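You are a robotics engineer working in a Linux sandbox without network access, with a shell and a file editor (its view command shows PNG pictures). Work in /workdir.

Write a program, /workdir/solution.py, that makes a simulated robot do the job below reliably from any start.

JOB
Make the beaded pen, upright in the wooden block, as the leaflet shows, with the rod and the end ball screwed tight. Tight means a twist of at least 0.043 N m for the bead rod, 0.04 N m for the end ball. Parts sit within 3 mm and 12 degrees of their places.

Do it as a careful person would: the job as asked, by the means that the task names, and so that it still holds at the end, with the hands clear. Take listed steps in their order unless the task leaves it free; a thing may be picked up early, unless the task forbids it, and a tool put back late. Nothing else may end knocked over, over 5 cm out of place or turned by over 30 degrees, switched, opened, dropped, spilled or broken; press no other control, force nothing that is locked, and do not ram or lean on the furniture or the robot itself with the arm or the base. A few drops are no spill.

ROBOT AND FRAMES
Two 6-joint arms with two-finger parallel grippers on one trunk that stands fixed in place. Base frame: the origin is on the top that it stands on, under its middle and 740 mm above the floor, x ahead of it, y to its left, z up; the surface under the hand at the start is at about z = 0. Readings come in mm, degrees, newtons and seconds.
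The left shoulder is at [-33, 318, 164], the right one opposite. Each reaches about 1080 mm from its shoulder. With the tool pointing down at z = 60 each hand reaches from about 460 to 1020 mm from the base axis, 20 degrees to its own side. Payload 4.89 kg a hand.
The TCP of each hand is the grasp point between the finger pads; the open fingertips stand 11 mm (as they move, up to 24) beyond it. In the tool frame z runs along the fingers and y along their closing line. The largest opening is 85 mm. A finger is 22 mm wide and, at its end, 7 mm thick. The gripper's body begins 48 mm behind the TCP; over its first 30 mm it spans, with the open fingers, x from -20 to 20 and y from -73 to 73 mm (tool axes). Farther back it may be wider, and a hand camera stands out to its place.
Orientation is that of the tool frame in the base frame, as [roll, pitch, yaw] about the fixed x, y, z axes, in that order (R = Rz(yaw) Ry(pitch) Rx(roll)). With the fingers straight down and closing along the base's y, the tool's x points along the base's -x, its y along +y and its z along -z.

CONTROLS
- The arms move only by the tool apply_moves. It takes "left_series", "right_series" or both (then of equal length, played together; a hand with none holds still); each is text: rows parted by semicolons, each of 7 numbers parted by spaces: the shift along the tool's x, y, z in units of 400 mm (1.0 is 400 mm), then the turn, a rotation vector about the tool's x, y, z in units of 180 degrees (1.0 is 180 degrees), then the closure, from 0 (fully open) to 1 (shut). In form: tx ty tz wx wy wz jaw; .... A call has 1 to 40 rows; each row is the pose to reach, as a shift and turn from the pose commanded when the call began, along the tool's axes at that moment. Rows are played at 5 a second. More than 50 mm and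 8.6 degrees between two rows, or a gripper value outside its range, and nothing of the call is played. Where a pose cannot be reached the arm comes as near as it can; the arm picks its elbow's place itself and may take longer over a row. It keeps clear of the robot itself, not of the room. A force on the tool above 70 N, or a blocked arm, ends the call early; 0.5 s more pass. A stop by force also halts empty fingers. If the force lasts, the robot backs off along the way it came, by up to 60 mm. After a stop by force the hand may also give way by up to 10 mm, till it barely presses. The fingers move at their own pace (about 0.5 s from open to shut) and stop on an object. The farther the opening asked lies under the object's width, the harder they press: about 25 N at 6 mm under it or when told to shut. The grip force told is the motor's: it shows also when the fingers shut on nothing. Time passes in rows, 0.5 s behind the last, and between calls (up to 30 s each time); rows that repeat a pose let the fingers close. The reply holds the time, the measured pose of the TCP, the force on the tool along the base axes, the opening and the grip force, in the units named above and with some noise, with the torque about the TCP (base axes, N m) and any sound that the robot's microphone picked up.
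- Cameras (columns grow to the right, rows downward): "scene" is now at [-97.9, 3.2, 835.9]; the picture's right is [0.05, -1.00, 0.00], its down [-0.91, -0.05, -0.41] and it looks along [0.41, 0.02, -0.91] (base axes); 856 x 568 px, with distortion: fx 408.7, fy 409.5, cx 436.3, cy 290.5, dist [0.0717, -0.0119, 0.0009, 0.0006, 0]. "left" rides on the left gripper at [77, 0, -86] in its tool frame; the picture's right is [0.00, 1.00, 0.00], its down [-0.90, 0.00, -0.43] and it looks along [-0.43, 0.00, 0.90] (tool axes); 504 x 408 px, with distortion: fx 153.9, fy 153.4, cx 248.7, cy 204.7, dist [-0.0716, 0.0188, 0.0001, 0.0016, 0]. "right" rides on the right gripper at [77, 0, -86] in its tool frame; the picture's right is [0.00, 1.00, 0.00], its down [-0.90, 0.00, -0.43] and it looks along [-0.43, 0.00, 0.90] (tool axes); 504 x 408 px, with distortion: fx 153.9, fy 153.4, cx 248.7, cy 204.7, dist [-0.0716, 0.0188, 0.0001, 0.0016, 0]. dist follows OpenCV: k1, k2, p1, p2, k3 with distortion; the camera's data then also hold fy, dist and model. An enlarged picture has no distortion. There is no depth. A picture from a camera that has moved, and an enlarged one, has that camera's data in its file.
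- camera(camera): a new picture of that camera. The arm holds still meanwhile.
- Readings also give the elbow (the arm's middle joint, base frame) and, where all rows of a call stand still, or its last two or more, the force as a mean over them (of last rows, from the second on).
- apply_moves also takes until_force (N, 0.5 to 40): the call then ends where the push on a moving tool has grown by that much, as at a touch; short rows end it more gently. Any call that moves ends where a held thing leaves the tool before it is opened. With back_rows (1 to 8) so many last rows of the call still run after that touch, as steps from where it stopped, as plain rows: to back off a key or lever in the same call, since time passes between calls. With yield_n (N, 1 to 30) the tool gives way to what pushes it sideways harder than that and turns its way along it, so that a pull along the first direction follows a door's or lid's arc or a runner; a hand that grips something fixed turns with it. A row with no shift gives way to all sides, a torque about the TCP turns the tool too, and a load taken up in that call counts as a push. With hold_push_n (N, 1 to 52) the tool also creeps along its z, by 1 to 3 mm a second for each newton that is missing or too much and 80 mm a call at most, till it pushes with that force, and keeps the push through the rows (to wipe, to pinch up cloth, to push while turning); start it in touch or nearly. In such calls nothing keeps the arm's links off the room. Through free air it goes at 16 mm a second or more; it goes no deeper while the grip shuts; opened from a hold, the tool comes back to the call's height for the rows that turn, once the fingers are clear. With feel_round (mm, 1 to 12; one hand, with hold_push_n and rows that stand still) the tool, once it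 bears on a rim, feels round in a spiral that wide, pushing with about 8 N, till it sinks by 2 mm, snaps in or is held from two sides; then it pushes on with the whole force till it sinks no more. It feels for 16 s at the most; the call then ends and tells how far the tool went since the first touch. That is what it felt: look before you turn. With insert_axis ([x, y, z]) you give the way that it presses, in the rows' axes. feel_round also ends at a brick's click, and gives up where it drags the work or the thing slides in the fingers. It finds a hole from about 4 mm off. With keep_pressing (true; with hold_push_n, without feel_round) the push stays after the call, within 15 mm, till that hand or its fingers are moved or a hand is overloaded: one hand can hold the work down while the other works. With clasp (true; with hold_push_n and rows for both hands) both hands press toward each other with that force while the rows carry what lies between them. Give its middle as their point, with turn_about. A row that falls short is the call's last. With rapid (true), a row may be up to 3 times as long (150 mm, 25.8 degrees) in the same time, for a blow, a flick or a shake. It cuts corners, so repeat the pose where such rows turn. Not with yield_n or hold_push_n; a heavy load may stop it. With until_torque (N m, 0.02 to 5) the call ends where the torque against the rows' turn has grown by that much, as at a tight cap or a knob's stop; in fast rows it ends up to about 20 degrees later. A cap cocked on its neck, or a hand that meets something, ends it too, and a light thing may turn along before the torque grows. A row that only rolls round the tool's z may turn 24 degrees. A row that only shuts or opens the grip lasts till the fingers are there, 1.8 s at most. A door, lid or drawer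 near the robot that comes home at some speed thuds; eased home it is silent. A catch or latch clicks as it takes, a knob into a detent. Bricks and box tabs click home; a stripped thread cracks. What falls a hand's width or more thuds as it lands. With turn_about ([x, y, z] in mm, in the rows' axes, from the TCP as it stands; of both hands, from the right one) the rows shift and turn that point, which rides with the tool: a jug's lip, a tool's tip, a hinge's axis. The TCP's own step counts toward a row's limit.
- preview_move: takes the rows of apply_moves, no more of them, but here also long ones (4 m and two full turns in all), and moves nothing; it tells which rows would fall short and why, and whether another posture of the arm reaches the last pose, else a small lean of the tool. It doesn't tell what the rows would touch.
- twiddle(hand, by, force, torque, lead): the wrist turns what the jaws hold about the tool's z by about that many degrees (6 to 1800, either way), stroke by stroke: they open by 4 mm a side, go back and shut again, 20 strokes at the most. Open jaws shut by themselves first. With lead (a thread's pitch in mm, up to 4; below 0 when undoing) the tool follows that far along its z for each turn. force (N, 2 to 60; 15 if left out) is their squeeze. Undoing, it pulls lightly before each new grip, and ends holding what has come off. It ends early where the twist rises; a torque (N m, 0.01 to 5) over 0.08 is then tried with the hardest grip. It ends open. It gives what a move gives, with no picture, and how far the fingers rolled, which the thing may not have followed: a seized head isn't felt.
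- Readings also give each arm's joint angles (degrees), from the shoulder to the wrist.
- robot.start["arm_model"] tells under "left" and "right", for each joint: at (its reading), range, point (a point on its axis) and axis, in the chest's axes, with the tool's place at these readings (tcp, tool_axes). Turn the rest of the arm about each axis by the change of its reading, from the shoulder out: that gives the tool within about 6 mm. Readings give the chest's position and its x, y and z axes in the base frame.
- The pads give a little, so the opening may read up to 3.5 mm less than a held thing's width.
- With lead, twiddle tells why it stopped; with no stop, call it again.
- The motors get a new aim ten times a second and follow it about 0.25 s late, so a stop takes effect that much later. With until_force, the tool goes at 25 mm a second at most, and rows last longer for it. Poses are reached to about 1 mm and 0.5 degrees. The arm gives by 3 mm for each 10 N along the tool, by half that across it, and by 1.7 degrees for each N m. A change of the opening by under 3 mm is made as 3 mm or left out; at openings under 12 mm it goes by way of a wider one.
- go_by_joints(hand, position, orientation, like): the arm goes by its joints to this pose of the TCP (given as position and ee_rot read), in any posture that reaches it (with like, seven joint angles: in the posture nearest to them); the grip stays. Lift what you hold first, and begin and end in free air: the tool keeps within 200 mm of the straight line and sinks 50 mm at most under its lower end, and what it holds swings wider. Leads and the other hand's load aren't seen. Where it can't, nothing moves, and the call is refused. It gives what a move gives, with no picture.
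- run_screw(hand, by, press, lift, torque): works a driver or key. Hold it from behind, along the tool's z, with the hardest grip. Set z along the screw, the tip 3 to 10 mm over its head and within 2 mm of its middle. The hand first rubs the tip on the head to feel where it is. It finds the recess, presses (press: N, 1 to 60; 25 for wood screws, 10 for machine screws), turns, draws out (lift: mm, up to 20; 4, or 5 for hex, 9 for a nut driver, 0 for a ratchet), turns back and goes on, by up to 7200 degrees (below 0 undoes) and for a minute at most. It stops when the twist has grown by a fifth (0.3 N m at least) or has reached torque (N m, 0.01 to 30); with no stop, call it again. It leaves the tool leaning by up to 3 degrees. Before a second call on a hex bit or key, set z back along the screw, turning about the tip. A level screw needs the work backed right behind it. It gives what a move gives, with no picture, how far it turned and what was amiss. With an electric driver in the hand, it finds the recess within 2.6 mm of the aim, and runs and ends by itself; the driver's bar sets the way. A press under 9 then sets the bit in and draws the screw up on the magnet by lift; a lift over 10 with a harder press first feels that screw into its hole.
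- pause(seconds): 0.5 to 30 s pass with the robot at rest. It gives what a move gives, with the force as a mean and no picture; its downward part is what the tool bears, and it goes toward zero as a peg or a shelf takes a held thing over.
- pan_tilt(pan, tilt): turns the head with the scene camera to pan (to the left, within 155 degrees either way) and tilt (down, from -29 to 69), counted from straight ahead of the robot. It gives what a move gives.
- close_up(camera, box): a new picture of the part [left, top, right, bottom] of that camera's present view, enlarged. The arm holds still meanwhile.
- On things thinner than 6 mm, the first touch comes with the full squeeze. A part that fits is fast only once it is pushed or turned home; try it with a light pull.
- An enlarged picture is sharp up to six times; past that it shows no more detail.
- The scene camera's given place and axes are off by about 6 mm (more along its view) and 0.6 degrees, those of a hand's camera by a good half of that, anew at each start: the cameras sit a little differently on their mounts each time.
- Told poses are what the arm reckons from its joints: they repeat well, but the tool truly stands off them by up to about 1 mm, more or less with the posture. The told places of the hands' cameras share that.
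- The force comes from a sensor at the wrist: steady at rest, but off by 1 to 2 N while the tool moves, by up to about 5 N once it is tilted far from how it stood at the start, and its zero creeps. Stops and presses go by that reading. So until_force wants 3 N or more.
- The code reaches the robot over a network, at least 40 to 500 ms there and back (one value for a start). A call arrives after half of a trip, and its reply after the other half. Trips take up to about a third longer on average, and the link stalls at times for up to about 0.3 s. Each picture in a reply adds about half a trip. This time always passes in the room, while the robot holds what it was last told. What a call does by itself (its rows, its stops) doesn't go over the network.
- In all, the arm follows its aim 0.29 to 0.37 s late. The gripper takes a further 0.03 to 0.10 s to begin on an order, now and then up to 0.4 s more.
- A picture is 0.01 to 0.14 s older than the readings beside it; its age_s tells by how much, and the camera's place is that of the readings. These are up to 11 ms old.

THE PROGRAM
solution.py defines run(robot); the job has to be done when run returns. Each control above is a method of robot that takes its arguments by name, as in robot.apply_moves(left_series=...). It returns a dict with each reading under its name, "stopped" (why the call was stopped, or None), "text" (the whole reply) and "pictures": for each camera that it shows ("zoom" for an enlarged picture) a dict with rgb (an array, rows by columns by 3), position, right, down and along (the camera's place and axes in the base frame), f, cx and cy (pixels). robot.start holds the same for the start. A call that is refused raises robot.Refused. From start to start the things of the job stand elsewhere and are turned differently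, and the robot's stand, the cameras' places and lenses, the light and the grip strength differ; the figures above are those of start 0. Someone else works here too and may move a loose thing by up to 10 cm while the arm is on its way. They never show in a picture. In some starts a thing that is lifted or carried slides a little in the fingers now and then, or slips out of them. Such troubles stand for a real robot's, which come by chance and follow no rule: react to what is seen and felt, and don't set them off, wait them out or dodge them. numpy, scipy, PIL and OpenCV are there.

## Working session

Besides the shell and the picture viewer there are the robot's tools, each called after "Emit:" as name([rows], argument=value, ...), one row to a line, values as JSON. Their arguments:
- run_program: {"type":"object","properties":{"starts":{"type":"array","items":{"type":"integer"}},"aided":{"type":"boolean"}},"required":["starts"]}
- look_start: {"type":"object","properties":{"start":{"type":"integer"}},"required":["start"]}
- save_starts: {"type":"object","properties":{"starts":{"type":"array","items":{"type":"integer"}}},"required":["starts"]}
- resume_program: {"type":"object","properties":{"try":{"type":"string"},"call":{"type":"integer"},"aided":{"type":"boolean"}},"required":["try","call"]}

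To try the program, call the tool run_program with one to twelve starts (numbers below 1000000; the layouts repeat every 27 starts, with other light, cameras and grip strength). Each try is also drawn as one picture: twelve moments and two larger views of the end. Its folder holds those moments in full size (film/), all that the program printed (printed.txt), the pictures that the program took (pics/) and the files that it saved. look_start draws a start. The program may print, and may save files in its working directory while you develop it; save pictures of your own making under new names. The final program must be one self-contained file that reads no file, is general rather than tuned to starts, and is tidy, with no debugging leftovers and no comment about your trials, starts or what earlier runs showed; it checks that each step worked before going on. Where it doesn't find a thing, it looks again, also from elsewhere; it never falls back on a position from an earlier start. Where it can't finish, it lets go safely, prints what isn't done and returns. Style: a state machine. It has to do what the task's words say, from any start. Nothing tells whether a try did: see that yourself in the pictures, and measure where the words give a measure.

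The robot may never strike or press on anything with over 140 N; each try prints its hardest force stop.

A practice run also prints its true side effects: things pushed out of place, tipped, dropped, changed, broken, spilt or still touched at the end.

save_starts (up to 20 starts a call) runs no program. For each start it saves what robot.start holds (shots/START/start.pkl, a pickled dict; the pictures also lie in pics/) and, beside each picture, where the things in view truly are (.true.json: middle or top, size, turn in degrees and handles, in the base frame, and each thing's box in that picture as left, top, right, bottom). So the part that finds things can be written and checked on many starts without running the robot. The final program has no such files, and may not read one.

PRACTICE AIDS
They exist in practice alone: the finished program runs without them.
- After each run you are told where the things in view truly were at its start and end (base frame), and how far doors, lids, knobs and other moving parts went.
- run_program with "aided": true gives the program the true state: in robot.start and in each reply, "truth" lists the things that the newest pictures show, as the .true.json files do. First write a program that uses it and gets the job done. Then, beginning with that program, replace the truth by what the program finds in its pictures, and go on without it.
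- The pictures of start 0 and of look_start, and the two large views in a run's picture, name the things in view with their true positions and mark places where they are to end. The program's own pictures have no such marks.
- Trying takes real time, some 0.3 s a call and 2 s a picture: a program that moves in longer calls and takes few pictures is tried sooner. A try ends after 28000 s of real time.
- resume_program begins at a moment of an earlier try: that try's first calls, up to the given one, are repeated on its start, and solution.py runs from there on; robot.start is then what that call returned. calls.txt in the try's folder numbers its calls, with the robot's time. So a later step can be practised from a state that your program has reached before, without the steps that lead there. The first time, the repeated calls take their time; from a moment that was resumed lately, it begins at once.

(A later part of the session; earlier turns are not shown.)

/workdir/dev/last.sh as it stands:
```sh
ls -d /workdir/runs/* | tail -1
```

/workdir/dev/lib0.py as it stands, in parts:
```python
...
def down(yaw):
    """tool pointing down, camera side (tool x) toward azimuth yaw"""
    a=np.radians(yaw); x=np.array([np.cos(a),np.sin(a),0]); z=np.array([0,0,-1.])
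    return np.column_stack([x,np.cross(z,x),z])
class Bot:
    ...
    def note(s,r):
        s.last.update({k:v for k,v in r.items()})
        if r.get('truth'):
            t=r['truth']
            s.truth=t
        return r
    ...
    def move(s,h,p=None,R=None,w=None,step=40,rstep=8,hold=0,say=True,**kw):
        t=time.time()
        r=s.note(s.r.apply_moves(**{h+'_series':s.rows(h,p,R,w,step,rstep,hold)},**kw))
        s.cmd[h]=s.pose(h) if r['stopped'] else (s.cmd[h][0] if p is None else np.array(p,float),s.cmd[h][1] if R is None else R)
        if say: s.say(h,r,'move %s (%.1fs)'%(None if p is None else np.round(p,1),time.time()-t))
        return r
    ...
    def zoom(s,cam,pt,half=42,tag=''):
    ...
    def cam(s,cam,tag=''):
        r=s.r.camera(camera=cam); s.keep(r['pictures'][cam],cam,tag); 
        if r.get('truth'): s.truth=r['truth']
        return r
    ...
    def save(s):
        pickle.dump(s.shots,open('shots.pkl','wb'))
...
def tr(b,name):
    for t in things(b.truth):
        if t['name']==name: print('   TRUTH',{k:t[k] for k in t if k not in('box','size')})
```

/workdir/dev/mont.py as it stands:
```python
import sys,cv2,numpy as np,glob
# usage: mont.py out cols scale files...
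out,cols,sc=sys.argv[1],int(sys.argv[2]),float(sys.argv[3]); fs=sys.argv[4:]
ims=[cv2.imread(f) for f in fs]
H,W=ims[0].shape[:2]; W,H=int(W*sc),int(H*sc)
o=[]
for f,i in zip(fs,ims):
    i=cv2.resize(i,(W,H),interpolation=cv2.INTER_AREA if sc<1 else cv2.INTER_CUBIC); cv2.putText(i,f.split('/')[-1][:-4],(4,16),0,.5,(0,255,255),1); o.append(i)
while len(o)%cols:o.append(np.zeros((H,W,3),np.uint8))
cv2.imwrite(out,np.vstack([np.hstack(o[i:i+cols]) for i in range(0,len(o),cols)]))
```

Emit:
resume_program(try="runs/006_start0", call=31, aided=true)

```text
start 0: the program ran to its end; ended at 186 s after 33 calls; force stops 0; side effects: none; picture: runs/007_start0/film.png
truly, at the start (base frame, mm): wooden pen block middle [232.0, -26.0, 23.0], turned -94.0 degrees; short pen barrel middle [322.0, 233.0, 54.0], turned -91.0 degrees; brass ink cartridge middle [322.0, 163.0, 57.0], turned -91.0 degrees; pink bead middle [244.0, -161.0, 31.0], turned -72.0 degrees; gold spacer middle [328.0, -244.0, 28.0], turned -72.0 degrees; white bead middle [208.0, -228.0, 32.0], turned -72.0 degrees; big teal bead middle [260.0, -211.0, 34.0], turned -72.0 degrees; yellow bead middle [297.0, -145.0, 32.0], turned -72.0 degrees; gold spacer middle [192.0, -178.0, 28.0], turned -72.0 degrees; pink bead middle [276.0, -260.0, 31.0], turned -72.0 degrees; bead rod middle [237.0, 234.0, 66.0], turned -91.0 degrees; end ball middle [237.0, 164.0, 32.0], turned -91.0 degrees; beaded pen leaflet middle [557.0, -8.0, 133.0], turned -92.0 degrees; black bead middle [313.0, -194.0, 31.0], turned -72.0 degrees; mica tub middle [615.0, -620.0, 35.0], turned -74.0 degrees; bead board middle [260.0, -211.0, 16.0], turned -72.0 degrees
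truly, at the end (base frame, mm): wooden pen block middle [232.0, -26.0, 23.0], turned -94.0 degrees; short pen barrel middle [232.0, -26.0, 46.0], turned -90.0 degrees; pink bead middle [244.0, -161.0, 31.0], turned -72.0 degrees; gold spacer middle [328.0, -244.0, 28.0], turned -72.0 degrees; white bead middle [208.0, -228.0, 32.0], turned -72.0 degrees; big teal bead middle [260.0, -211.0, 34.0], turned -72.0 degrees; yellow bead middle [297.0, -145.0, 32.0], turned -72.0 degrees; gold spacer middle [192.0, -178.0, 28.0], turned -72.0 degrees; pink bead middle [276.0, -260.0, 31.0], turned -72.0 degrees; bead rod middle [232.0, -26.0, 126.0], turned -89.0 degrees; end ball middle [237.0, 164.0, 32.0], turned -91.0 degrees; black bead middle [313.0, -194.0, 31.0], turned -72.0 degrees; bead board middle [260.0, -211.0, 16.0], turned -72.0 degrees; pen parts board middle [282.0, 198.0, 24.0], turned -91.0 degrees; red bead middle [224.0, -277.0, 32.0], turned -72.0 degrees; mica tub middle [615.0, -620.0, 35.0], turned -74.0 degrees
: [0.1, 0.1, -0.2] | left_mean force: [0.29, 0.03, -0.21] | left_torque: [-0.01, 0.01, 0.01] | left_opening: 12.7 | left_gripper_force: 0.0 | fingers rolled: 360.0 | strokes: 3
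   TRUTH {'name': 'bead rod', 'centre': [232.0, -26.0, 126.0], 'yaw': -89.0, 'tilt': 1, 'foot_top_z': [78.0, 174.0]}
   TRUTH {'name': 'short pen barrel', 'centre': [233.0, -26.0, 46.0], 'yaw': -90.0, 'tilt': 1, 'foot_top_z': [10.0, 81.0]}
   TRUTH {'name': 'wooden pen block', 'centre': [232.0, -26.0, 23.0], 'yaw': -94.0, 'tilt': 0, 'foot_top_z': [0.0, 46.0]}
   TEXT time: 126.9 | left_position: [232.2, -26.4, 164.6] | left_ee_rot: [-180.0, 0.0, 0.4] | left_contact_force: [-0.4, 0.3, -0.5] | left_mean force: [-0.11, 0.28, -0.4] | left_torque: [-0.04, -0.05, 0.0] | left_opening: 12.7 | left_gripper_force: 0.0 | fingers rolled: 360.0 | strokes: 3
   TRUTH {'name': 'bead rod', 'centre': [232.0, -26.0, 126.0], 'yaw': -89.0, 'tilt': 0, 'foot_top_z': [78.0, 174.0]}
   TRUTH {'name': 'short pen barrel', 'centre': [232.0, -26.0, 46.0], 'yaw': -90.0, 'tilt': 0, 'foot_top_z': [10.0, 81.0]}
   TRUTH {'name': 'wooden pen block', 'centre': [232.0, -26.0, 23.0], 'yaw': -94.0, 'tilt': 0, 'foot_top_z': [0.0, 46.0]}
   TEXT time: 156.0 | left_position: [232.3, -26.0, 164.1] | left_ee_rot: [179.8, -0.1, 0.3] | left_contact_force: [-0.4, -0.2, 0.0] | left_mean force: [-0.42, -0.25, -0.16] | left_torque: [0.03, -0.05, 0.0] | left_opening: 12.7 | left_gripper_force: 0.1 | fingers rolled: 360.0 | strokes: 3
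   TRUTH {'name': 'bead rod', 'centre': [232.0, -26.0, 126.0], 'yaw': -89.0, 'tilt': 0, 'foot_top_z': [78.0, 174.0]}
   TRUTH {'name': 'short pen barrel', 'centre': [232.0, -26.0, 46.0], 'yaw': -90.0, 'tilt': 0, 'foot_top_z': [10.0, 81.0]}
   TRUTH {'name': 'wooden pen block', 'centre': [232.0, -26.0, 23.0], 'yaw': -94.0, 'tilt': 0, 'foot_top_z': [0.0, 46.0]}
   TEXT time: 185.4 | left_position: [232.2, -25.5, 163.6] | left_ee_rot: [179.9, -0.1, 0.3] | left_contact_force: [-0.6, 0.4, -0.7] | left_mean force: [-0.58, 0.28, -0.55] | left_torque: [-0.06, -0.08, 0.0] | left_opening: 12.7 | left_gripper_force: 0.0 | fingers rolled: 360.0 | strokes: 3
   TRUTH {'name': 'bead rod', 'centre': [232.0, -26.0, 126.0], 'yaw': -89.0, 'tilt': 0, 'foot_top_z': [78.0, 174.0]}
   TRUTH {'name': 'short pen barrel', 'centre': [232.0, -26.0, 46.0], 'yaw': -90.0, 'tilt': 0, 'foot_top_z': [10.0, 81.0]}
   TRUTH {'name': 'wooden pen block', 'centre': [232.0, -26.0, 23.0], 'yaw': -94.0, 'tilt': 0, 'foot_top_z': [0.0, 46.0]}
```

```bash
cd /workdir; D=$(sh dev/last.sh); cat $D/printed.txt | head -22 | cut -c1-220; python3 dev/mont.py tmp/m.png 5 0.7 $D/pics/*zoom.png; tail -3 $D/calls.txt
```

```text
move [232 -26 108] (3.0s) left t 51.3 [231.7, -26.2, 108.6] [180.0, 0.1, 180.0] F [-0.2, 0.0, 1.0] T [0.01, -0.04, 0.01] w 4.1 21.3 stop None []
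move None (1.0s) left t 53.1 [231.7, -26.1, 108.4] [180.0, 0.0, 180.0] F [0.1, -0.2, 0.8] T [0.02, 0.01, 0.01] w 19.9 0.1 stop None []
move [232 -26 125] (0.4s) left t 54.3 [231.4, -25.8, 125.3] [180.0, 0.1, 180.0] F [-0.1, 0.2, -0.3] T [-0.02, -0.02, 0.0] w 19.9 0.0 stop None []
   TRUTH {'name': 'brass ink cartridge', 'centre': [232.0, -26.0, 51.0], 'yaw': -91.0, 'tilt': 1, 'foot_top_z': [12.0, 90.0]}
move [232 -26 200] (0.6s) left t 56.5 [231.5, -25.8, 200.0] [-179.9, 0.1, 180.0] F [0.2, 0.1, -0.8] T [-0.01, 0.04, -0.01] w 19.9 0.1 stop None []
move [237.5 234.  200. ] (1.1s) left t 58.9 [237.3, 234.3, 199.7] [-179.7, 0.1, -180.0] F [-0.1, 0.4, -0.1] T [-0.05, -0.02, 0.01] w 24.7 0.1 stop None []
move [237.5 234.  105. ] (0.6s) left t 60.6 [237.4, 234.0, 105.3] [-180.0, 0.0, -180.0] F [-0.6, -0.1, 0.9] T [0.02, -0.08, 0.02] w 24.7 0.1 stop None []
move None (1.1s) left t 62.6 [237.4, 234.0, 105.3] [-180.0, 0.1, -180.0] F [-0.2, 0.1, 0.5] T [0.0, -0.03, 0.01] w 1.9 19.0 stop None []
move [237.5 234.  140. ] (1.2s) left t 64.8 [237.6, 234.0, 140.3] [-180.0, 0.0, -180.0] F [-0.5, 0.9, -0.9] T [-0.12, -0.07, 0.0] w 1.9 18.5 stop None []
   TRUTH {'name': 'bead rod', 'centre': [238.0, 234.0, 101.0], 'yaw': -90.0, 'tilt': 0, 'foot_top_z': [53.0, 148.0]}
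move [237.5 234.  200. ] (1.0s) left t 67.0 [237.3, 234.2, 199.9] [-180.0, 0.0, -180.0] F [-0.5, -0.1, -0.6] T [0.02, -0.07, -0.01] w 1.9 18.5 stop None []
move [232 -26 200] (1.7s) left t 69.4 [231.3, -26.4, 199.8] [-180.0, 0.1, -180.0] F [0.2, 0.3, 0.0] T [-0.05, 0.02, 0.0] w 1.9 19.1 stop None []
move [232 -26 182] (1.1s) left t 70.8 [232.1, -25.1, 181.8] [-180.0, 0.1, -180.0] F [-0.1, 0.6, 0.4] T [-0.08, -0.03, 0.02] w 1.9 19.0 stop None []
move [232 -26 155] (3.2s) left t 76.1 [232.3, -26.1, 165.6] [-180.0, 0.1, -180.0] F [0.2, 0.1, 0.9] T [0.01, 0.01, 0.03] w 1.9 19.0 stop stopped in row 20 (left hand): the force on the tool changed by as much as was aske
   TRUTH {'name': 'bead rod', 'centre': [232.0, -26.0, 126.0], 'yaw': -90.0, 'tilt': 0, 'foot_top_z': [78.0, 174.0]}
   TEXT time: 97.2 | left_position: [231.8, -26.4, 165.3] | left_ee_rot: [-179.9, -0.3, 0.1] | left_contact_force: [0.1, 0.1, -0.2] | left_mean force: [0.29, 0.03, -0.21] | left_torque: [-0.01, 0.01, 0.01] | left_opening
   TRUTH {'name': 'bead rod', 'centre': [232.0, -26.0, 126.0], 'yaw': -89.0, 'tilt': 1, 'foot_top_z': [78.0, 174.0]}
   TRUTH {'name': 'short pen barrel', 'centre': [233.0, -26.0, 46.0], 'yaw': -90.0, 'tilt': 1, 'foot_top_z': [10.0, 81.0]}
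   TRUTH {'name': 'wooden pen block', 'centre': [232.0, -26.0, 23.0], 'yaw': -94.0, 'tilt': 0, 'foot_top_z': [0.0, 46.0]}
   TEXT time: 126.9 | left_position: [232.2, -26.4, 164.6] | left_ee_rot: [-180.0, 0.0, 0.4] | left_contact_force: [-0.4, 0.3, -0.5] | left_mean force: [-0.11, 0.28, -0.4] | left_torque: [-0.04, -0.05, 0.0] | left_openin
   TRUTH {'name': 'bead rod', 'centre': [232.0, -26.0, 126.0], 'yaw': -89.0, 'tilt': 0, 'foot_top_z': [78.0, 174.0]}
   TRUTH {'name': 'short pen barrel', 'centre': [232.0, -26.0, 46.0], 'yaw': -90.0, 'tilt': 0, 'foot_top_z': [10.0, 81.0]}
62 185.4 s twiddle
63 185.7 s close_up
64 186.1 s camera
```

View /workdir/tmp/m.png

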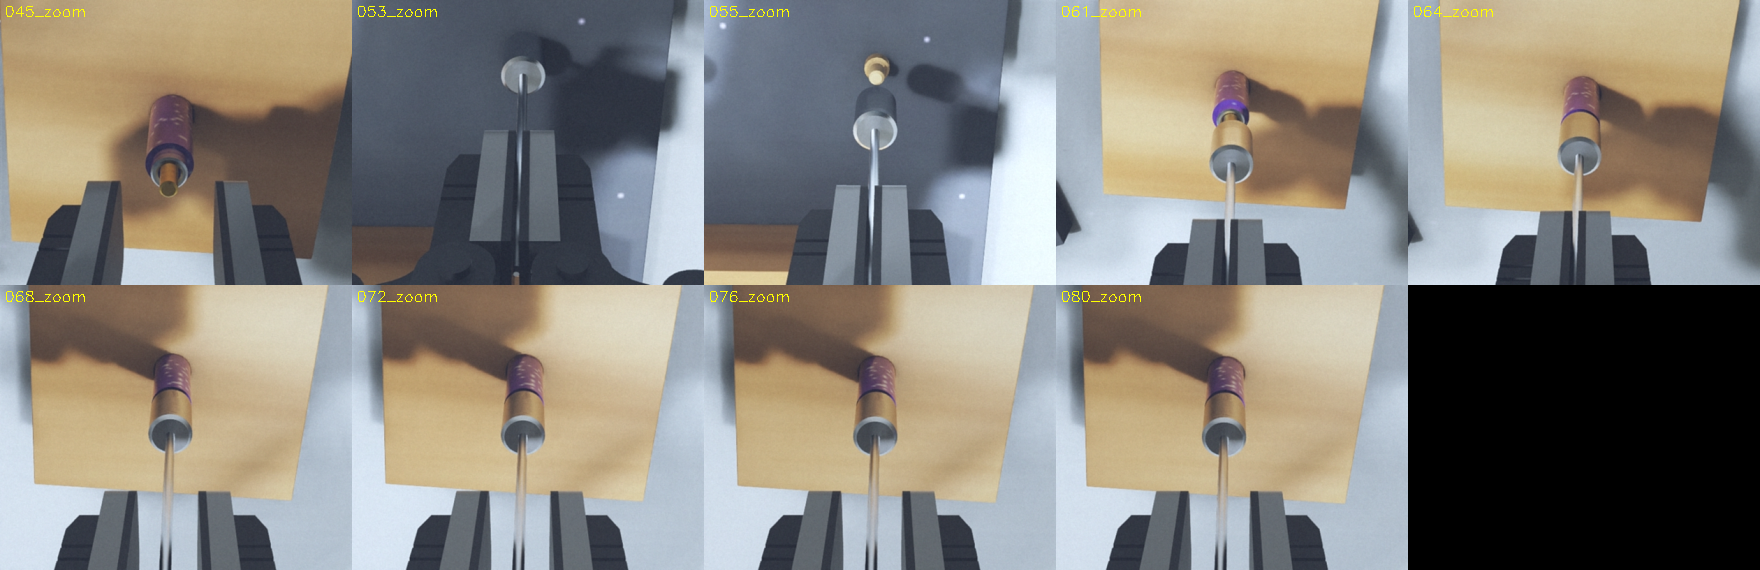

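```bash
cd /workdir; cat > dev/e5.py <<'E'
def run(robot):
    r0=robot.pause(seconds=0.5); robot.start.update(r0)
    b=Bot(robot); L='left'; b.jaw[L]=1
    def show(r): print('   TEXT',' | '.join(l for l in r['text'].split('\n') if not l.startswith(('right','chest','head','left_elbow'))))
    n='bead rod'; B='wooden pen block'
    for a in (160,130,100):
        b.move(L,R=down(a)); b.cam(L); tr(b,n); tr(b,'short pen barrel')
    r=b.move(L,R=down(0),say=True); b.cam(L); tr(b,n); tr(b,'short pen barrel')
    b.move(L,w=40); b.move(L,[232,-26,260]); b.move(L,[260,0,300],down(0)); b.cam(L);b.cam('scene')
    b.move(L,[260,0,300],down(90)); b.cam(L); b.move(L,[260,0,300],down(180)); b.cam(L)
    b.save()
E
cat dev/lib0.py dev/e5.py > solution.py; sed -n 48,52p runs/007_start0/calls.txt; grep -n twiddle runs/007_start0/calls.txt
```

```text
48 70.8 s apply_moves
49 71.1 s close_up
50 76.1 s apply_moves
51 76.4 s close_up
52 76.8 s camera
53:53 97.2 s twiddle
56:56 126.9 s twiddle
59:59 156.0 s twiddle
62:62 185.4 s twiddle
```

Emit:
resume_program(try="runs/007_start0", call=52, aided=true)

```text
start 0: the program ran to its end; ended at 102 s after 18 calls; force stops 0; side effects: none; picture: runs/008_start0/film.png
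truly, at the start (base frame, mm): wooden pen block middle [232.0, -26.0, 23.0], turned -94.0 degrees; short pen barrel middle [322.0, 233.0, 54.0], turned -91.0 degrees; brass ink cartridge middle [322.0, 163.0, 57.0], turned -91.0 degrees; pink bead middle [244.0, -161.0, 31.0], turned -72.0 degrees; gold spacer middle [328.0, -244.0, 28.0], turned -72.0 degrees; white bead middle [208.0, -228.0, 32.0], turned -72.0 degrees; big teal bead middle [260.0, -211.0, 34.0], turned -72.0 degrees; yellow bead middle [297.0, -145.0, 32.0], turned -72.0 degrees; gold spacer middle [192.0, -178.0, 28.0], turned -72.0 degrees; pink bead middle [276.0, -260.0, 31.0], turned -72.0 degrees; bead rod middle [237.0, 234.0, 66.0], turned -91.0 degrees; end ball middle [237.0, 164.0, 32.0], turned -91.0 degrees; beaded pen leaflet middle [557.0, -8.0, 133.0], turned -92.0 degrees; black bead middle [313.0, -194.0, 31.0], turned -72.0 degrees; mica tub middle [615.0, -620.0, 35.0], turned -74.0 degrees; bead board middle [260.0, -211.0, 16.0], turned -72.0 degrees
truly, at the end (base frame, mm): wooden pen block middle [232.0, -26.0, 23.0], turned -94.0 degrees; short pen barrel middle [233.0, -26.0, 46.0], turned 90.0 degrees; pink bead middle [244.0, -161.0, 31.0], turned -72.0 degrees; gold spacer middle [328.0, -244.0, 28.0], turned -72.0 degrees; white bead middle [208.0, -228.0, 32.0], turned -72.0 degrees; big teal bead middle [260.0, -211.0, 34.0], turned -72.0 degrees; yellow bead middle [297.0, -145.0, 32.0], turned -72.0 degrees; gold spacer middle [192.0, -178.0, 28.0], turned -72.0 degrees; pink bead middle [276.0, -260.0, 31.0], turned -72.0 degrees; bead rod middle [233.0, -26.0, 126.0], turned 91.0 degrees; end ball middle [237.0, 164.0, 32.0], turned -91.0 degrees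; mica tub middle [615.0, -620.0, 35.0], turned -74.0 degrees; black bead middle [313.0, -194.0, 31.0], turned -72.0 degrees; pen parts board middle [282.0, 198.0, 24.0], turned -91.0 degrees; bead board middle [260.0, -211.0, 16.0], turned -72.0 degrees; beaded pen leaflet middle [557.0, -8.0, 133.0], turned -92.0 degrees
move None (1.3s) left t 79.8 [232.4, -26.1, 165.3] [179.9, 0.1, 160.1] F [-0.1, 0.6, 0.8] T [-0.05, -0.04, 0.03] w 1.9 19.0 stop None []
   TRUTH {'name': 'bead rod', 'centre': [232.0, -26.0, 126.0], 'yaw': -110.0, 'tilt': 0, 'foot_top_z': [78.0, 174.0]}
   TRUTH {'name': 'short pen barrel', 'centre': [232.0, -26.0, 46.0], 'yaw': -111.0, 'tilt': 0, 'foot_top_z': [10.0, 81.0]}
move None (2.0s) left t 82.0 [232.4, -26.0, 165.3] [179.8, 0.0, 130.3] F [-0.3, 0.3, 0.5] T [0.01, -0.06, 0.02] w 1.9 18.9 stop None []
   TRUTH {'name': 'bead rod', 'centre': [232.0, -26.0, 126.0], 'yaw': -140.0, 'tilt': 0, 'foot_top_z': [78.0, 174.0]}
   TRUTH {'name': 'short pen barrel', 'centre': [232.0, -26.0, 46.0], 'yaw': -140.0, 'tilt': 0, 'foot_top_z': [10.0, 81.0]}
move None (1.8s) left t 84.3 [232.4, -26.0, 165.3] [-179.8, -0.1, 100.2] F [1.2, 0.4, 0.2] T [-0.02, -0.1, 0.01] w 1.9 18.7 stop None []
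   TRUTH {'name': 'bead rod', 'centre': [232.0, -26.0, 126.0], 'yaw': -170.0, 'tilt': 0, 'foot_top_z': [78.0, 174.0]}
   TRUTH {'name': 'short pen barrel', 'centre': [232.0, -26.0, 46.0], 'yaw': -170.0, 'tilt': 0, 'foot_top_z': [10.0, 81.0]}
move None (3.3s) left t 88.3 [232.1, -26.3, 165.3] [-179.8, 0.2, 0.1] F [-0.1, -0.2, 0.4] T [0.03, 0.0, 0.02] w 1.9 18.7 stop None []
   TRUTH {'name': 'bead rod', 'centre': [231.0, -26.0, 126.0], 'yaw': 91.0, 'tilt': 1, 'foot_top_z': [78.0, 174.0]}
   TRUTH {'name': 'short pen barrel', 'centre': [232.0, -26.0, 46.0], 'yaw': 90.0, 'tilt': 1, 'foot_top_z': [10.0, 81.0]}
move None (0.8s) left t 90.1 [232.1, -26.3, 165.3] [-179.9, 0.1, 0.1] F [-0.4, 0.1, 0.0] T [0.01, -0.05, 0.01] w 40.1 0.0 stop None []
move [232 -26 260] (0.6s) left t 91.6 [232.0, -25.0, 260.0] [-179.9, 0.1, 0.1] F [-0.2, 0.6, -0.5] T [-0.08, -0.01, 0.0] w 40.1 0.1 stop None []
move [260   0 300] (0.5s) left t 93.0 [259.8, 0.3, 299.9] [-180.0, 0.2, 0.1] F [-0.5, -0.3, -0.5] T [0.05, -0.08, 0.0] w 40.1 0.1 stop None []
move [260   0 300] (1.5s) left t 97.2 [259.8, 0.2, 300.0] [-180.0, 0.2, 90.1] F [-0.3, 0.1, 0.0] T [-0.02, -0.05, 0.01] w 40.1 0.1 stop None []
move [260   0 300] (1.5s) left t 101.0 [259.8, 0.2, 299.8] [-179.9, 0.0, -179.9] F [-0.5, 0.5, 0.1] T [-0.06, -0.08, 0.0] w 40.1 0.1 stop None []
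```

```bash
cd /workdir; cat > dev/kin.py <<'E'
import numpy as np, json, pickle
from scipy.spatial.transform import Rotation as Rot
Z=np.array([0,0,1.])
SG={'left':1,'right':-1}
def poe(m,q):
    Rr=np.eye(3); t=np.zeros(3); pts=[]
    for i in range(7):
        a=np.array(m['axis'][i]); p=np.array(m['point'][i]); pts.append(Rr@p+t)
        if np.linalg.norm(a)<.5: continue
        R=Rot.from_rotvec(a/np.linalg.norm(a)*np.radians(q[i]-m['at'][i])).as_matrix()
        t=Rr@(p-R@p)+t; Rr=Rr@R
    return Rr@np.array(m['tcp'])+t+[0,0,164.1],Rr@np.array(m['tool_axes']).T
def ik(h,p,R,flip=False):
    s=SG[h]; base=np.array([60,420*s,164.1]); z=R[:,2]; W=p-242*z; d=W-base; D=np.hypot(*d[:2])
    if D<140: return None
    th=np.arctan2(d[1],d[0])+s*np.arcsin(134/D)
    u=np.array([np.cos(th),np.sin(th),0]); n=-s*np.cross(Z,u)
    e5=np.cross(z,n)*(-s)*(-1 if flip else 1); s5=np.linalg.norm(e5)
    if s5<1e-3: return None
    e5/=s5
    if not flip and False: pass
    W1=W-100*e5; r,hh=(W1-base)@u,(W1-base)[2]; L=np.hypot(r,hh)
    c=(L*L-425**2-392**2)/(2*425*392)
    if abs(c)>1: return None
    q3=np.arccos(c); q2=np.arctan2(r,hh)-np.arctan2(392*np.sin(q3),425+392*np.cos(q3))
    beta=np.arctan2(-e5[2],e5@u); q4=(np.degrees(q2+q3-beta)+66)%360-66
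    q5=np.degrees(np.arctan2(s5*(-1 if flip else 1),z@n))
    E=base+425*(np.sin(q2)*u+np.cos(q2)*Z)
    q6=s*np.degrees(np.arctan2(np.cross(-e5,R[:,0])@-z,-e5@R[:,0]))
    q=np.array([-s*np.degrees(th),np.degrees(q2),0,np.degrees(q3),q4,q5,q6])
    return q,dict(base=base,n=n,E=E,W1=W1,W=W,e5=e5,p=p,R=R)
def layouts():
    out=[]
    for s in range(20):
        th={}
        for c in ('scene','left','right'):
            for t in json.load(open(f'/workdir/shots/{s}/pics/000_{c}.true.json'))['things']: th[t['name']]=t
        out.append(th)
    return out
if __name__=='__main__':
    m=pickle.load(open('/workdir/shots/0/start.pkl','rb'))['arm_model']
    rng=np.random.default_rng(0)
    for h in m:
        for k in range(5):
            q=np.array(m[h]['at'])+rng.uniform(-30,30,7)*[1,1,0,1,1,2,3]*(k>0)
            if k>2:q[5]*=-1
            p,R=poe(m[h],q); print(h,q.round(1),ik(h,p,R,q[5]<0)[0].round(1))
E
python3 dev/kin.py
```

```text
left [42.4  9.8  0.  86.9 96.7 90.  42.4] [42.4  9.8  0.  86.9 96.7 90.  42.4]
left [ 56.1  12.4   0.  105.9  66.9 132.9 -41.5] [ 56.1  12.4   0.  105.9  66.9 132.9 -41.5]
left [ 56.1  -9.6   0.   89.4  84.7  80.7 -42.5] [ 56.1  -9.6   0.   89.4  84.7  80.7 -42.5]
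left [  19.8   20.1    0.    93.8   89.8 -149.7  129. ] [  19.8   20.1    0.    93.8   89.7 -149.7  129. ]
left [  53.5   18.8    0.    80.2   74.8 -116.6   47. ] [  53.5   18.8    0.    80.2   74.8 -116.6   47. ]
right [-35.7 -14.7   0.  112.8  98.1  90.  -35.7] [-35.7 -14.7   0.  112.8  98.1  90.  -35.7]
right [ -30.   -24.4    0.   136.3   81.7  104.8 -110.6] [ -30.   -24.4    0.   136.3   81.7  104.8 -110.6]
right [-15.7   2.6   0.  135.4  71.6  70.3 -98.7] [-15.7   2.6   0.  135.4  71.6  70.3 -98.7]
right [ -38.7    3.1    0.    86.    92.4  -53.8 -109.4] [ -38.7    3.1    0.    86.    92.4  -53.8 -109.4]
right [ -30.9  -26.7    0.    94.8  124.6  -73.8 -106.7] [ -30.9  -26.8    0.    94.8  124.6  -73.8 -106.7]
```

```bash
cd /workdir; cat > dev/plan.py <<'E'
import sys; sys.path.insert(0,'dev')
from kin import *
def down(yaw):
    a=np.radians(yaw); x=np.array([np.cos(a),np.sin(a),0]); z=np.array([0,0,-1.])
    return np.column_stack([x,np.cross(z,x),z])
def side(psi,t):
    a,t=np.radians(psi),np.radians(t); z=np.array([-np.cos(a)*np.cos(t),-np.sin(a)*np.cos(t),-np.sin(t)]); y=np.array([np.sin(a),-np.cos(a),0])
    x=np.cross(y,z)
    if x[2]<0: x,y=-x,-y
    return np.column_stack([x,y,z])
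def balls(k):
    b,n,E,W1,W,e5,p,R=(k[a] for a in('base','n','E','W1','W','e5','p','R')); x,y,z=R.T
    segs=[('base',b-[0,0,164],b-[0,0,60],72),('sh',b-[0,0,40],b+[0,0,20],60),('sh',b,b+155*n,60),('up',b+138*n,E+138*n,50),('el',E+150*n,E+10*n,58),('fo',E+7*n,W1+7*n,40),
     ('w1',W1-10*n,W1+134*n,42),('w2',W1+134*n-20*e5,W+10*e5,42),('w3',W-20*z,p-100*z,42),('g',p-75*z-30*y,p-75*z+30*y,28),('cam',p-92*z+80*x,p-100*z+40*x,27)]
    o=[];nm=[]
    for name,a,c,r in segs:
        m=int(np.linalg.norm(c-a)/25)+2
        for f in np.linspace(0,1,m): o.append([*(a+(c-a)*f),r]); nm.append(name)
    return np.array(o),np.array(nm)
def gap(A,B): return (np.linalg.norm(A[:,None,:3]-B[None,:,:3],axis=2)-A[:,None,3]-B[None,:,3]).min() if len(A) and len(B) else 1e3
MAST=np.array([[-10-z*.07,0,z,28] for z in range(0,800,25)]+[[x,0,60,30] for x in (20,45,60)],float)
def leaf(t):
    a=np.radians(t['yaw']+90); f=np.array([np.cos(a),np.sin(a),0]); l=np.array([-f[1],f[0],0]); c=np.array([*t['centre'][:2],0])
    return np.array([[*(c+f*(-96+134*v)+l*u+Z*265*v),3] for u in np.linspace(-210,210,22) for v in np.linspace(0,1,16)])
def okq(q): return abs(q[0])<168 and -93<q[1]<110 and 4<q[3]<161 and -64<q[4]<270 and abs(q[5])<168 and abs(q[6])<172
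def own(B,nm):
    return min(gap(B[np.isin(nm,['w2','w3','g','cam'])],B[np.isin(nm,['base','sh','up'])]),gap(B[nm=='w1'],B[np.isin(nm,['base','sh','up'])]),gap(B[np.isin(nm,['g','cam'])],B[nm=='fo']))
if __name__=='__main__':
  for s,th in enumerate(layouts()):
    pen=np.array([*th['wooden pen block']['centre'][:2],0]); LF=leaf(th['beaded pen leaflet'])
    line=f'{s} {pen[:2]}'
    for H,Tn in(('left','right'),('right','left')):
        TB=[];o=1e3
        for yaw in range(0,360,30):
            q,k=ik(Tn,pen+[0,0,165],down(yaw)); B,nm=balls(k); TB.append(B); o=min(o,own(B,nm),gap(B,MAST))
        TB=np.vstack(TB)
        for flip in(False,True):
            best=(-99,)
            for psi in range(-180,180,5):
                R=side(psi,17); r=ik(H,pen+[0,0,61]-15*R[:,2],R,flip)
                if r is None or not okq(r[0]) or abs(r[0][5])<12: continue
                B,nm=balls(r[1]); far=~np.isin(nm,['base','sh','g','cam','w3','w2'])
                g=(own(B,nm),gap(B,LF),gap(B,MAST),gap(B[~np.isin(nm,['g','cam','w3'])],TB),(B[far,2]-B[far,3]).min()-50)
                if min(g)>best[0]: best=(min(g),psi,np.round(g).astype(int).tolist())
            line+=f' | {H[0]}{"F" if flip else " "} {best[0]:.0f} {best[1:]}'
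        line+=f' t{o:.0f}'
    print(line)
E
python3 dev/plan.py
```

```text
0 [232. -26.] | l  49 (70, [100, 143, 110, 49, 64]) | lF 52 (75, [104, 86, 122, 62, 52]) t24 | r  13 (25, [75, 13, 169, 18, 64]) | rF 43 (-90, [74, 137, 125, 43, 64]) t22
1 [194.  31.] | l  14 (-30, [76, 19, 141, 14, 64]) | lF 36 (85, [52, 95, 108, 81, 36]) t-15 | r  46 (-70, [75, 139, 79, 69, 46]) | rF 42 (-70, [106, 60, 93, 73, 42]) t-2
2 [ 171. -177.] | l  44 (45, [100, 63, 81, 44, 64]) | lF 36 (55, [98, 48, 107, 36, 64]) t65 | r  42 (170, [89, 302, 66, 42, 64]) | rF 39 (-160, [39, 300, 123, 52, 64]) t56
3 [282.  22.] | l  48 (85, [53, 152, 127, 67, 48]) | lF 55 (130, [55, 220, 58, 62, 64]) t72 | r  54 (-75, [103, 165, 127, 59, 54]) | rF 51 (-80, [101, 117, 162, 51, 62]) t71
4 [281.  18.] | l  42 (85, [55, 190, 121, 73, 42]) | lF 53 (130, [59, 255, 53, 63, 64]) t71 | r  55 (-75, [102, 175, 131, 55, 58]) | rF 55 (-80, [102, 121, 162, 55, 59]) t70
5 [252. -99.] | l  49 (60, [101, 84, 114, 49, 64]) | lF 35 (110, [82, 194, 55, 35, 64]) t62 | r  -1 (30, [74, -1, 183, 1, 64]) | rF 37 (-155, [58, 251, 37, 67, 64]) t65
6 [227. -49.] | l  47 (65, [100, 92, 107, 47, 64]) | lF 34 (75, [98, 69, 110, 34, 64]) t26 | r  2 (35, [72, 6, 159, 2, 64]) | rF 37 (-140, [48, 254, 37, 69, 64]) t21
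7 [265.  52.] | l  0 (-25, [73, 0, 180, 5, 64]) | lF 53 (95, [66, 108, 159, 61, 53]) t60 | r  50 (-70, [104, 135, 109, 65, 50]) | rF 45 (-75, [100, 87, 146, 45, 64]) t59
8 [233. -80.] | l  44 (65, [106, 131, 81, 73, 44]) | lF 44 (65, [105, 50, 127, 71, 44]) t41 | r  4 (25, [76, 4, 182, 7, 64]) | rF 48 (-150, [59, 255, 48, 66, 64]) t38
9 [ 166. -103.] | l  54 (55, [103, 80, 54, 60, 54]) | lF 32 (60, [101, 32, 69, 51, 62]) t25 | r  22 (-180, [111, 253, 22, 55, 50]) | rF 64 (-150, [64, 253, 66, 68, 64]) t-7
10 [284.  22.] | l  48 (85, [55, 182, 128, 67, 48]) | lF 55 (130, [55, 247, 60, 61, 64]) t74 | r  55 (-75, [103, 163, 129, 59, 55]) | rF 52 (-80, [101, 109, 164, 52, 62]) t73
11 [239. -89.] | l  46 (60, [100, 102, 109, 46, 64]) | lF 47 (65, [104, 47, 132, 66, 49]) t49 | r  15 (-20, [81, 31, 186, 15, 64]) | rF 46 (-150, [46, 280, 48, 66, 64]) t48
12 [165.  -7.] | l  37 (70, [37, 172, 80, 50, 63]) | lF 53 (75, [98, 111, 74, 61, 53]) t-28 | r  24 (30, [77, 33, 120, 24, 64]) | rF 54 (-80, [73, 99, 77, 54, 60]) t-33
13 [156. -40.] | l  48 (65, [76, 94, 62, 69, 48]) | lF 42 (70, [99, 45, 55, 42, 64]) t-15 | r  6 (40, [75, 13, 92, 6, 64]) | rF 32 (-130, [32, 225, 35, 69, 64]) t-50
14 [302.  36.] | l  46 (85, [64, 164, 159, 46, 64]) | lF 56 (135, [56, 235, 62, 66, 64]) t85 | r  46 (-75, [105, 120, 130, 69, 46]) | rF 61 (-125, [83, 209, 63, 61, 64]) t85
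15 [216. -62.] | l  53 (65, [103, 127, 83, 64, 53]) | lF 48 (70, [101, 78, 104, 48, 64]) t24 | r  12 (25, [77, 12, 165, 12, 64]) | rF 56 (-145, [60, 257, 56, 66, 64]) t14
16 [128. -57.] | l  39 (55, [99, 59, 43, 39, 64]) | lF 31 (65, [99, 37, 31, 39, 64]) t1 | r  9 (35, [79, 9, 67, 14, 64]) | rF 42 (-135, [55, 254, 42, 68, 64]) t-61
17 [234. -19.] | l  45 (75, [77, 164, 95, 70, 45]) | lF 43 (75, [106, 86, 126, 72, 43]) t25 | r  19 (-75, [61, 161, 144, 19, 64]) | rF 51 (-85, [94, 115, 130, 65, 51]) t23
18 [205. -47.] | l  53 (65, [101, 73, 91, 53, 62]) | lF 31 (110, [81, 175, 33, 31, 64]) t11 | r  -1 (40, [72, -1, 138, 2, 64]) | rF 45 (-140, [56, 228, 45, 68, 64]) t-2
19 [ 297. -113.] | l  43 (60, [99, 80, 154, 43, 64]) | lF 53 (120, [83, 209, 53, 65, 64]) t84 | r  2 (-30, [81, 2, 186, 8, 64]) | rF 31 (-155, [35, 257, 31, 67, 64]) t85
```

```bash
cd /workdir; python3 - <<'E'
import sys; sys.path.insert(0,'dev')
from plan import *
for yaw in range(0,360,60):
    q,k=ik('right',np.array([165,-7,165.]),down(yaw)); B,nm=balls(k)
    d=np.linalg.norm(B[:,None,:3]-MAST[None,:,:3],axis=2)-B[:,None,3]-MAST[None,:,3]; i,j=np.unravel_index(d.argmin(),d.shape)
    print(yaw,q.round(),own(B,nm).round(),d.min().round(),nm[i],B[i].round(),MAST[j])
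E
```

```text
0 [  57.   -6.    0.  123.  117.   90. -123.] 116.0 -28.0 w1 [ -2. -19. 407.  42.] [-38.   0. 400.  28.]
60 [ 57.  -6.   0. 123. 117.  90. 177.] 126.0 -28.0 w1 [ -2. -19. 407.  42.] [-38.   0. 400.  28.]
120 [ 57.  -6.   0. 123. 117.  90. 117.] 115.0 -28.0 w1 [ -2. -19. 407.  42.] [-38.   0. 400.  28.]
180 [ 57.  -6.   0. 123. 117.  90.  57.] 97.0 -28.0 w1 [ -2. -19. 407.  42.] [-38.   0. 400.  28.]
240 [ 57.  -6.   0. 123. 117.  90.  -3.] 85.0 -28.0 w1 [ -2. -19. 407.  42.] [-38.   0. 400.  28.]
300 [ 57.  -6.   0. 123. 117.  90. -63.] 102.0 -28.0 w1 [ -2. -19. 407.  42.] [-38.   0. 400.  28.]
```

```bash
cd /workdir; sed -i 's/E=E,W1=W1,/E=E,W1=W1-134*n,/' dev/kin.py; python3 dev/plan.py | sed 's/, / /g'
```

```text
0 [232. -26.] | l  64 (50 [182 76 156 85 64]) | lF 64 (80 [145 112 114 124 64]) t105 | r  64 (-70 [71 134 153 99 64]) | rF 64 (-90 [74 131 125 124 64]) t106
1 [194.  31.] | l  64 (50 [143 75 147 76 64]) | lF 36 (85 [52 117 108 103 36]) t90 | r  64 (-65 [77 120 100 129 64]) | rF 64 (-85 [114 143 70 92 64]) t90
2 [ 171. -177.] | l  63 (45 [220 63 122 131 64]) | lF 64 (75 [204 85 80 74 64]) t91 | r  6 (55 [108 78 107 6 64]) | rF -9 (175 [22 302 -9 -2 17]) t104
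3 [282.  22.] | l  64 (60 [164 65 185 85 64]) | lF 64 (90 [118 91 164 132 64]) t105 | r  64 (-70 [118 156 177 124 64]) | rF 64 (-135 [117 249 79 66 64]) t104
4 [281.  18.] | l  64 (45 [202 68 185 72 64]) | lF 64 (90 [121 148 161 129 64]) t105 | r  64 (-70 [116 163 178 122 64]) | rF 64 (-135 [113 260 80 66 64]) t104
5 [252. -99.] | l  64 (55 [191 67 161 120 64]) | lF 64 (75 [215 85 129 105 64]) t104 | r  64 (-75 [66 133 199 76 64]) | rF 30 (-150 [30 245 99 48 64]) t106
6 [227. -49.] | l  64 (60 [134 74 132 117 64]) | lF 64 (80 [164 101 102 106 64]) t105 | r  64 (-70 [68 148 163 88 64]) | rF 48 (-140 [48 254 61 58 64]) t106
7 [265.  52.] | l  64 (50 [188 67 186 72 64]) | lF 58 (145 [65 242 85 58 64]) t106 | r  64 (-65 [138 116 161 127 64]) | rF 64 (-115 [115 211 87 65 64]) t104
8 [233. -80.] | l  64 (50 [196 73 149 102 64]) | lF 64 (70 [198 70 119 128 64]) t104 | r  64 (-70 [74 116 188 78 64]) | rF 32 (-145 [32 249 80 52 64]) t105
9 [ 166. -103.] | l  63 (50 [163 63 84 124 64]) | lF 53 (70 [198 79 53 100 64]) t84 | r  44 (-50 [85 52 177 44 64]) | rF 6 (-145 [34 247 74 6 64]) t82
10 [284.  22.] | l  64 (50 [204 77 185 75 64]) | lF 64 (90 [120 138 166 132 64]) t105 | r  64 (-70 [119 143 179 124 64]) | rF 64 (-135 [118 248 80 66 64]) t104
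11 [239. -89.] | l  64 (50 [202 71 155 104 64]) | lF 64 (80 [199 94 109 90 64]) t104 | r  64 (-70 [79 171 197 76 64]) | rF 35 (-150 [46 280 83 35 64]) t105
12 [165.  -7.] | l  64 (45 [155 77 107 80 64]) | lF 64 (80 [86 138 68 123 64]) t58 | r  64 (-60 [74 100 100 97 64]) | rF 60 (-80 [73 83 77 120 60]) t58
13 [156. -40.] | l  64 (60 [78 74 68 129 64]) | lF 48 (75 [131 76 48 112 64]) t56 | r  64 (-55 [89 73 120 81 64]) | rF 32 (-130 [32 225 35 60 64]) t56
14 [302.  36.] | l  64 (50 [203 83 185 73 64]) | lF 64 (95 [113 177 180 126 64]) t105 | r  64 (-70 [137 102 186 128 64]) | rF 64 (-135 [123 224 85 66 64]) t104
15 [216. -62.] | l  64 (50 [181 76 134 98 64]) | lF 64 (75 [177 78 97 116 64]) t105 | r  64 (-65 [85 139 169 80 64]) | rF 35 (-145 [60 257 56 35 64]) t105
16 [128. -57.] | l  45 (50 [119 45 50 115 64]) | lF 21 (70 [146 21 24 111 64]) t33 | r  64 (-50 [87 87 118 74 64]) | rF 27 (-130 [27 247 49 49 64]) t33
17 [234. -19.] | l  64 (50 [182 76 160 84 64]) | lF 64 (80 [139 111 119 128 64]) t105 | r  64 (-70 [72 143 151 104 64]) | rF 64 (-95 [66 193 115 105 64]) t106
18 [205. -47.] | l  62 (65 [94 73 105 135 62]) | lF 64 (80 [152 86 82 102 64]) t105 | r  64 (-65 [77 101 151 84 64]) | rF 45 (-140 [56 228 45 47 64]) t105
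19 [ 297. -113.] | l  64 (55 [218 65 193 117 64]) | lF 64 (80 [212 93 167 92 64]) t104 | r  64 (-80 [80 156 202 79 64]) | rF 35 (-155 [35 257 135 57 64]) t106
```

```bash
cd /workdir; cat >> dev/lib0.py <<'E'
def side(psi,t):
    a,t=np.radians(psi),np.radians(t); z=np.array([-np.cos(a)*np.cos(t),-np.sin(a)*np.cos(t),-np.sin(t)]); y=np.array([np.sin(a),-np.cos(a),0])
    x=np.cross(y,z)
    if x[2]<0: x,y=-x,-y
    return np.column_stack([x,y,z])
def show(r,skip='left'): print('   TEXT',' | '.join(l for l in r['text'].split('\n') if not l.startswith((skip,'chest','head','left_elbow','right_elbow'))))
def resumed(robot):
    r0=robot.pause(seconds=0.5); robot.start.update(r0); b=Bot(robot)
    for h in b.jaw:
        if r0[h+'_gripper_force']>5: b.jaw[h]=1
    return b
E
cat > dev/e6.py <<'E'
def run(robot):
    b=resumed(robot); L='left'; Rh='right'
    n='bead rod'; B='wooden pen block'; pen=np.array([232.3,-26,0])
    b.move(L,[260,0,300],down(240),w=40); print(b.last['left_joint angles'])
    R=side(60,17); P=pen+[0,0,61]-15*R[:,2]
    b.move(L,P+[0,0,220],R); print(b.last['left_joint angles'])
    b.move(L,P+[0,0,30],step=25); b.zoom(L,pen+[0,0,75],half=63)
    b.move(L,P,step=5,until_force=5); b.zoom(L,pen+[0,0,65]); b.cam('scene')
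    b.move(L,w=0,hold=2); b.zoom(L,pen+[0,0,65]); b.cam(L); tr(b,n); tr(b,B)
    b.move(Rh,[300,-300,300],down(-90),w=25); b.move(Rh,pen+[0,0,250]); b.move(Rh,pen+[0,0,165],step=10,until_force=5); b.zoom(Rh,pen+[0,0,110]); b.cam('scene');b.cam(L)
    b.move(Rh,w=0,hold=2); print(b.last['right_joint angles'])
    for i in range(5):
        r=b.note(robot.twiddle(hand=Rh,by=360,force=30,torque=0.06,lead=0.75)); show(r)
        b.zoom(L,pen+[0,0,70]); b.cam(L); tr(b,n); tr(b,'short pen barrel')
    b.save()
E
cat dev/lib0.py dev/e6.py > solution.py; tail -1 runs/008_start0/calls.txt
```

```text
70 101.3 s camera
```

Emit:
resume_program(try="runs/008_start0", call=70, aided=true)

```text
start 0: the program ran to its end; ended at 268 s after 33 calls; force stops 0; side effects: bp barrel is still touched; picture: runs/009_start0/film.png
truly, at the start (base frame, mm): wooden pen block middle [232.0, -26.0, 23.0], turned -94.0 degrees; short pen barrel middle [322.0, 233.0, 54.0], turned -91.0 degrees; brass ink cartridge middle [322.0, 163.0, 57.0], turned -91.0 degrees; pink bead middle [244.0, -161.0, 31.0], turned -72.0 degrees; gold spacer middle [328.0, -244.0, 28.0], turned -72.0 degrees; white bead middle [208.0, -228.0, 32.0], turned -72.0 degrees; big teal bead middle [260.0, -211.0, 34.0], turned -72.0 degrees; yellow bead middle [297.0, -145.0, 32.0], turned -72.0 degrees; gold spacer middle [192.0, -178.0, 28.0], turned -72.0 degrees; pink bead middle [276.0, -260.0, 31.0], turned -72.0 degrees; bead rod middle [237.0, 234.0, 66.0], turned -91.0 degrees; end ball middle [237.0, 164.0, 32.0], turned -91.0 degrees; beaded pen leaflet middle [557.0, -8.0, 133.0], turned -92.0 degrees; black bead middle [313.0, -194.0, 31.0], turned -72.0 degrees; mica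 tub middle [615.0, -620.0, 35.0], turned -74.0 degrees; bead board middle [260.0, -211.0, 16.0], turned -72.0 degrees
truly, at the end (base frame, mm): wooden pen block middle [232.0, -26.0, 23.0], turned -94.0 degrees; short pen barrel middle [232.0, -26.0, 46.0], turned 89.0 degrees; pink bead middle [244.0, -161.0, 31.0], turned -72.0 degrees; gold spacer middle [328.0, -244.0, 28.0], turned -72.0 degrees; white bead middle [208.0, -228.0, 32.0], turned -72.0 degrees; big teal bead middle [260.0, -211.0, 34.0], turned -72.0 degrees; yellow bead middle [297.0, -145.0, 32.0], turned -72.0 degrees; gold spacer middle [192.0, -178.0, 28.0], turned -72.0 degrees; pink bead middle [276.0, -260.0, 31.0], turned -72.0 degrees; bead rod middle [232.0, -25.0, 124.0], turned 114.0 degrees; end ball middle [237.0, 164.0, 32.0], turned -91.0 degrees; black bead middle [313.0, -194.0, 31.0], turned -72.0 degrees; bead board middle [260.0, -211.0, 16.0], turned -72.0 degrees; pen parts board middle [282.0, 198.0, 24.0], turned -91.0 degrees; red bead middle [224.0, -277.0, 32.0], turned -72.0 degrees; beaded pen leaflet middle [557.0, -8.0, 133.0], turned -92.0 degrees
re': [232.0, -26.0, 46.0], 'yaw': 89.0, 'tilt': 0, 'foot_top_z': [10.0, 81.0]}
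   TEXT time: 179.4 | right_position: [231.9, -25.7, 163.3] | right_ee_rot: [-179.8, 0.3, 90.2] | right_contact_force: [-0.1, 0.2, 0.6] | right_mean force: [-0.35, 0.1, 0.24] | right_torque: [-0.03, -0.02, 0.03] | right_opening: 12.7 | right_gripper_force: 0.1 | right_joint angles: [48.3, -5.0, 0.0, 122.5, 117.2, 90.1, 138.1] | fingers rolled: 360.0 | strokes: 3
   TRUTH {'name': 'bead rod', 'centre': [232.0, -26.0, 125.0], 'yaw': 95.0, 'tilt': 0, 'foot_top_z': [77.0, 172.0]}
   TRUTH {'name': 'short pen barrel', 'centre': [232.0, -26.0, 46.0], 'yaw': 89.0, 'tilt': 0, 'foot_top_z': [10.0, 81.0]}
   TEXT time: 208.7 | right_position: [231.9, -25.6, 162.3] | right_ee_rot: [-179.6, 0.0, 90.3] | right_contact_force: [-0.2, -0.2, 0.4] | right_mean force: [-0.21, -0.16, 0.37] | right_torque: [0.05, -0.03, 0.03] | right_opening: 12.7 | right_gripper_force: 0.0 | right_joint angles: [48.1, -5.1, 0.0, 122.8, 117.5, 89.7, 137.8] | fingers rolled: 360.0 | strokes: 3
   TRUTH {'name': 'bead rod', 'centre': [232.0, -26.0, 124.0], 'yaw': 114.0, 'tilt': 0, 'foot_top_z': [76.0, 172.0]}
   TRUTH {'name': 'short pen barrel', 'centre': [232.0, -26.0, 46.0], 'yaw': 90.0, 'tilt': 0, 'foot_top_z': [10.0, 81.0]}
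   TEXT time: 237.9 | right_position: [232.4, -26.1, 161.9] | right_ee_rot: [-179.4, -0.2, 90.4] | right_contact_force: [-0.3, -0.2, 0.1] | right_mean force: [-0.19, -0.07, 0.2] | right_torque: [0.03, -0.05, 0.01] | right_opening: 12.7 | right_gripper_force: 0.0 | right_joint angles: [47.8, -5.1, 0.0, 122.9, 117.5, 89.5, 137.4] | fingers rolled: 360.0 | strokes: 3
   TRUTH {'name': 'bead rod', 'centre': [232.0, -26.0, 124.0], 'yaw': 114.0, 'tilt': 0, 'foot_top_z': [76.0, 172.0]}
   TRUTH {'name': 'short pen barrel', 'centre': [232.0, -26.0, 46.0], 'yaw': 89.0, 'tilt': 0, 'foot_top_z': [10.0, 81.0]}
   TEXT time: 267.3 | right_position: [233.6, -26.0, 161.5] | right_ee_rot: [-179.5, -0.2, 90.3] | right_contact_force: [-0.8, -0.1, 0.4] | right_mean force: [-0.43, -0.17, 0.29] | right_torque: [0.01, -0.1, 0.02] | right_opening: 12.7 | right_gripper_force: 0.1 | right_joint angles: [47.8, -5.0, 0.0, 122.9, 117.7, 89.5, 137.4] | fingers rolled: 360.0 | strokes: 3
   TRUTH {'name': 'bead rod', 'centre': [232.0, -25.0, 124.0], 'yaw': 114.0, 'tilt': 0, 'foot_top_z': [76.0, 172.0]}
   TRUTH {'name': 'short pen barrel', 'centre': [232.0, -26.0, 46.0], 'yaw': 89.0, 'tilt': 0, 'foot_top_z': [10.0, 81.0]}
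```

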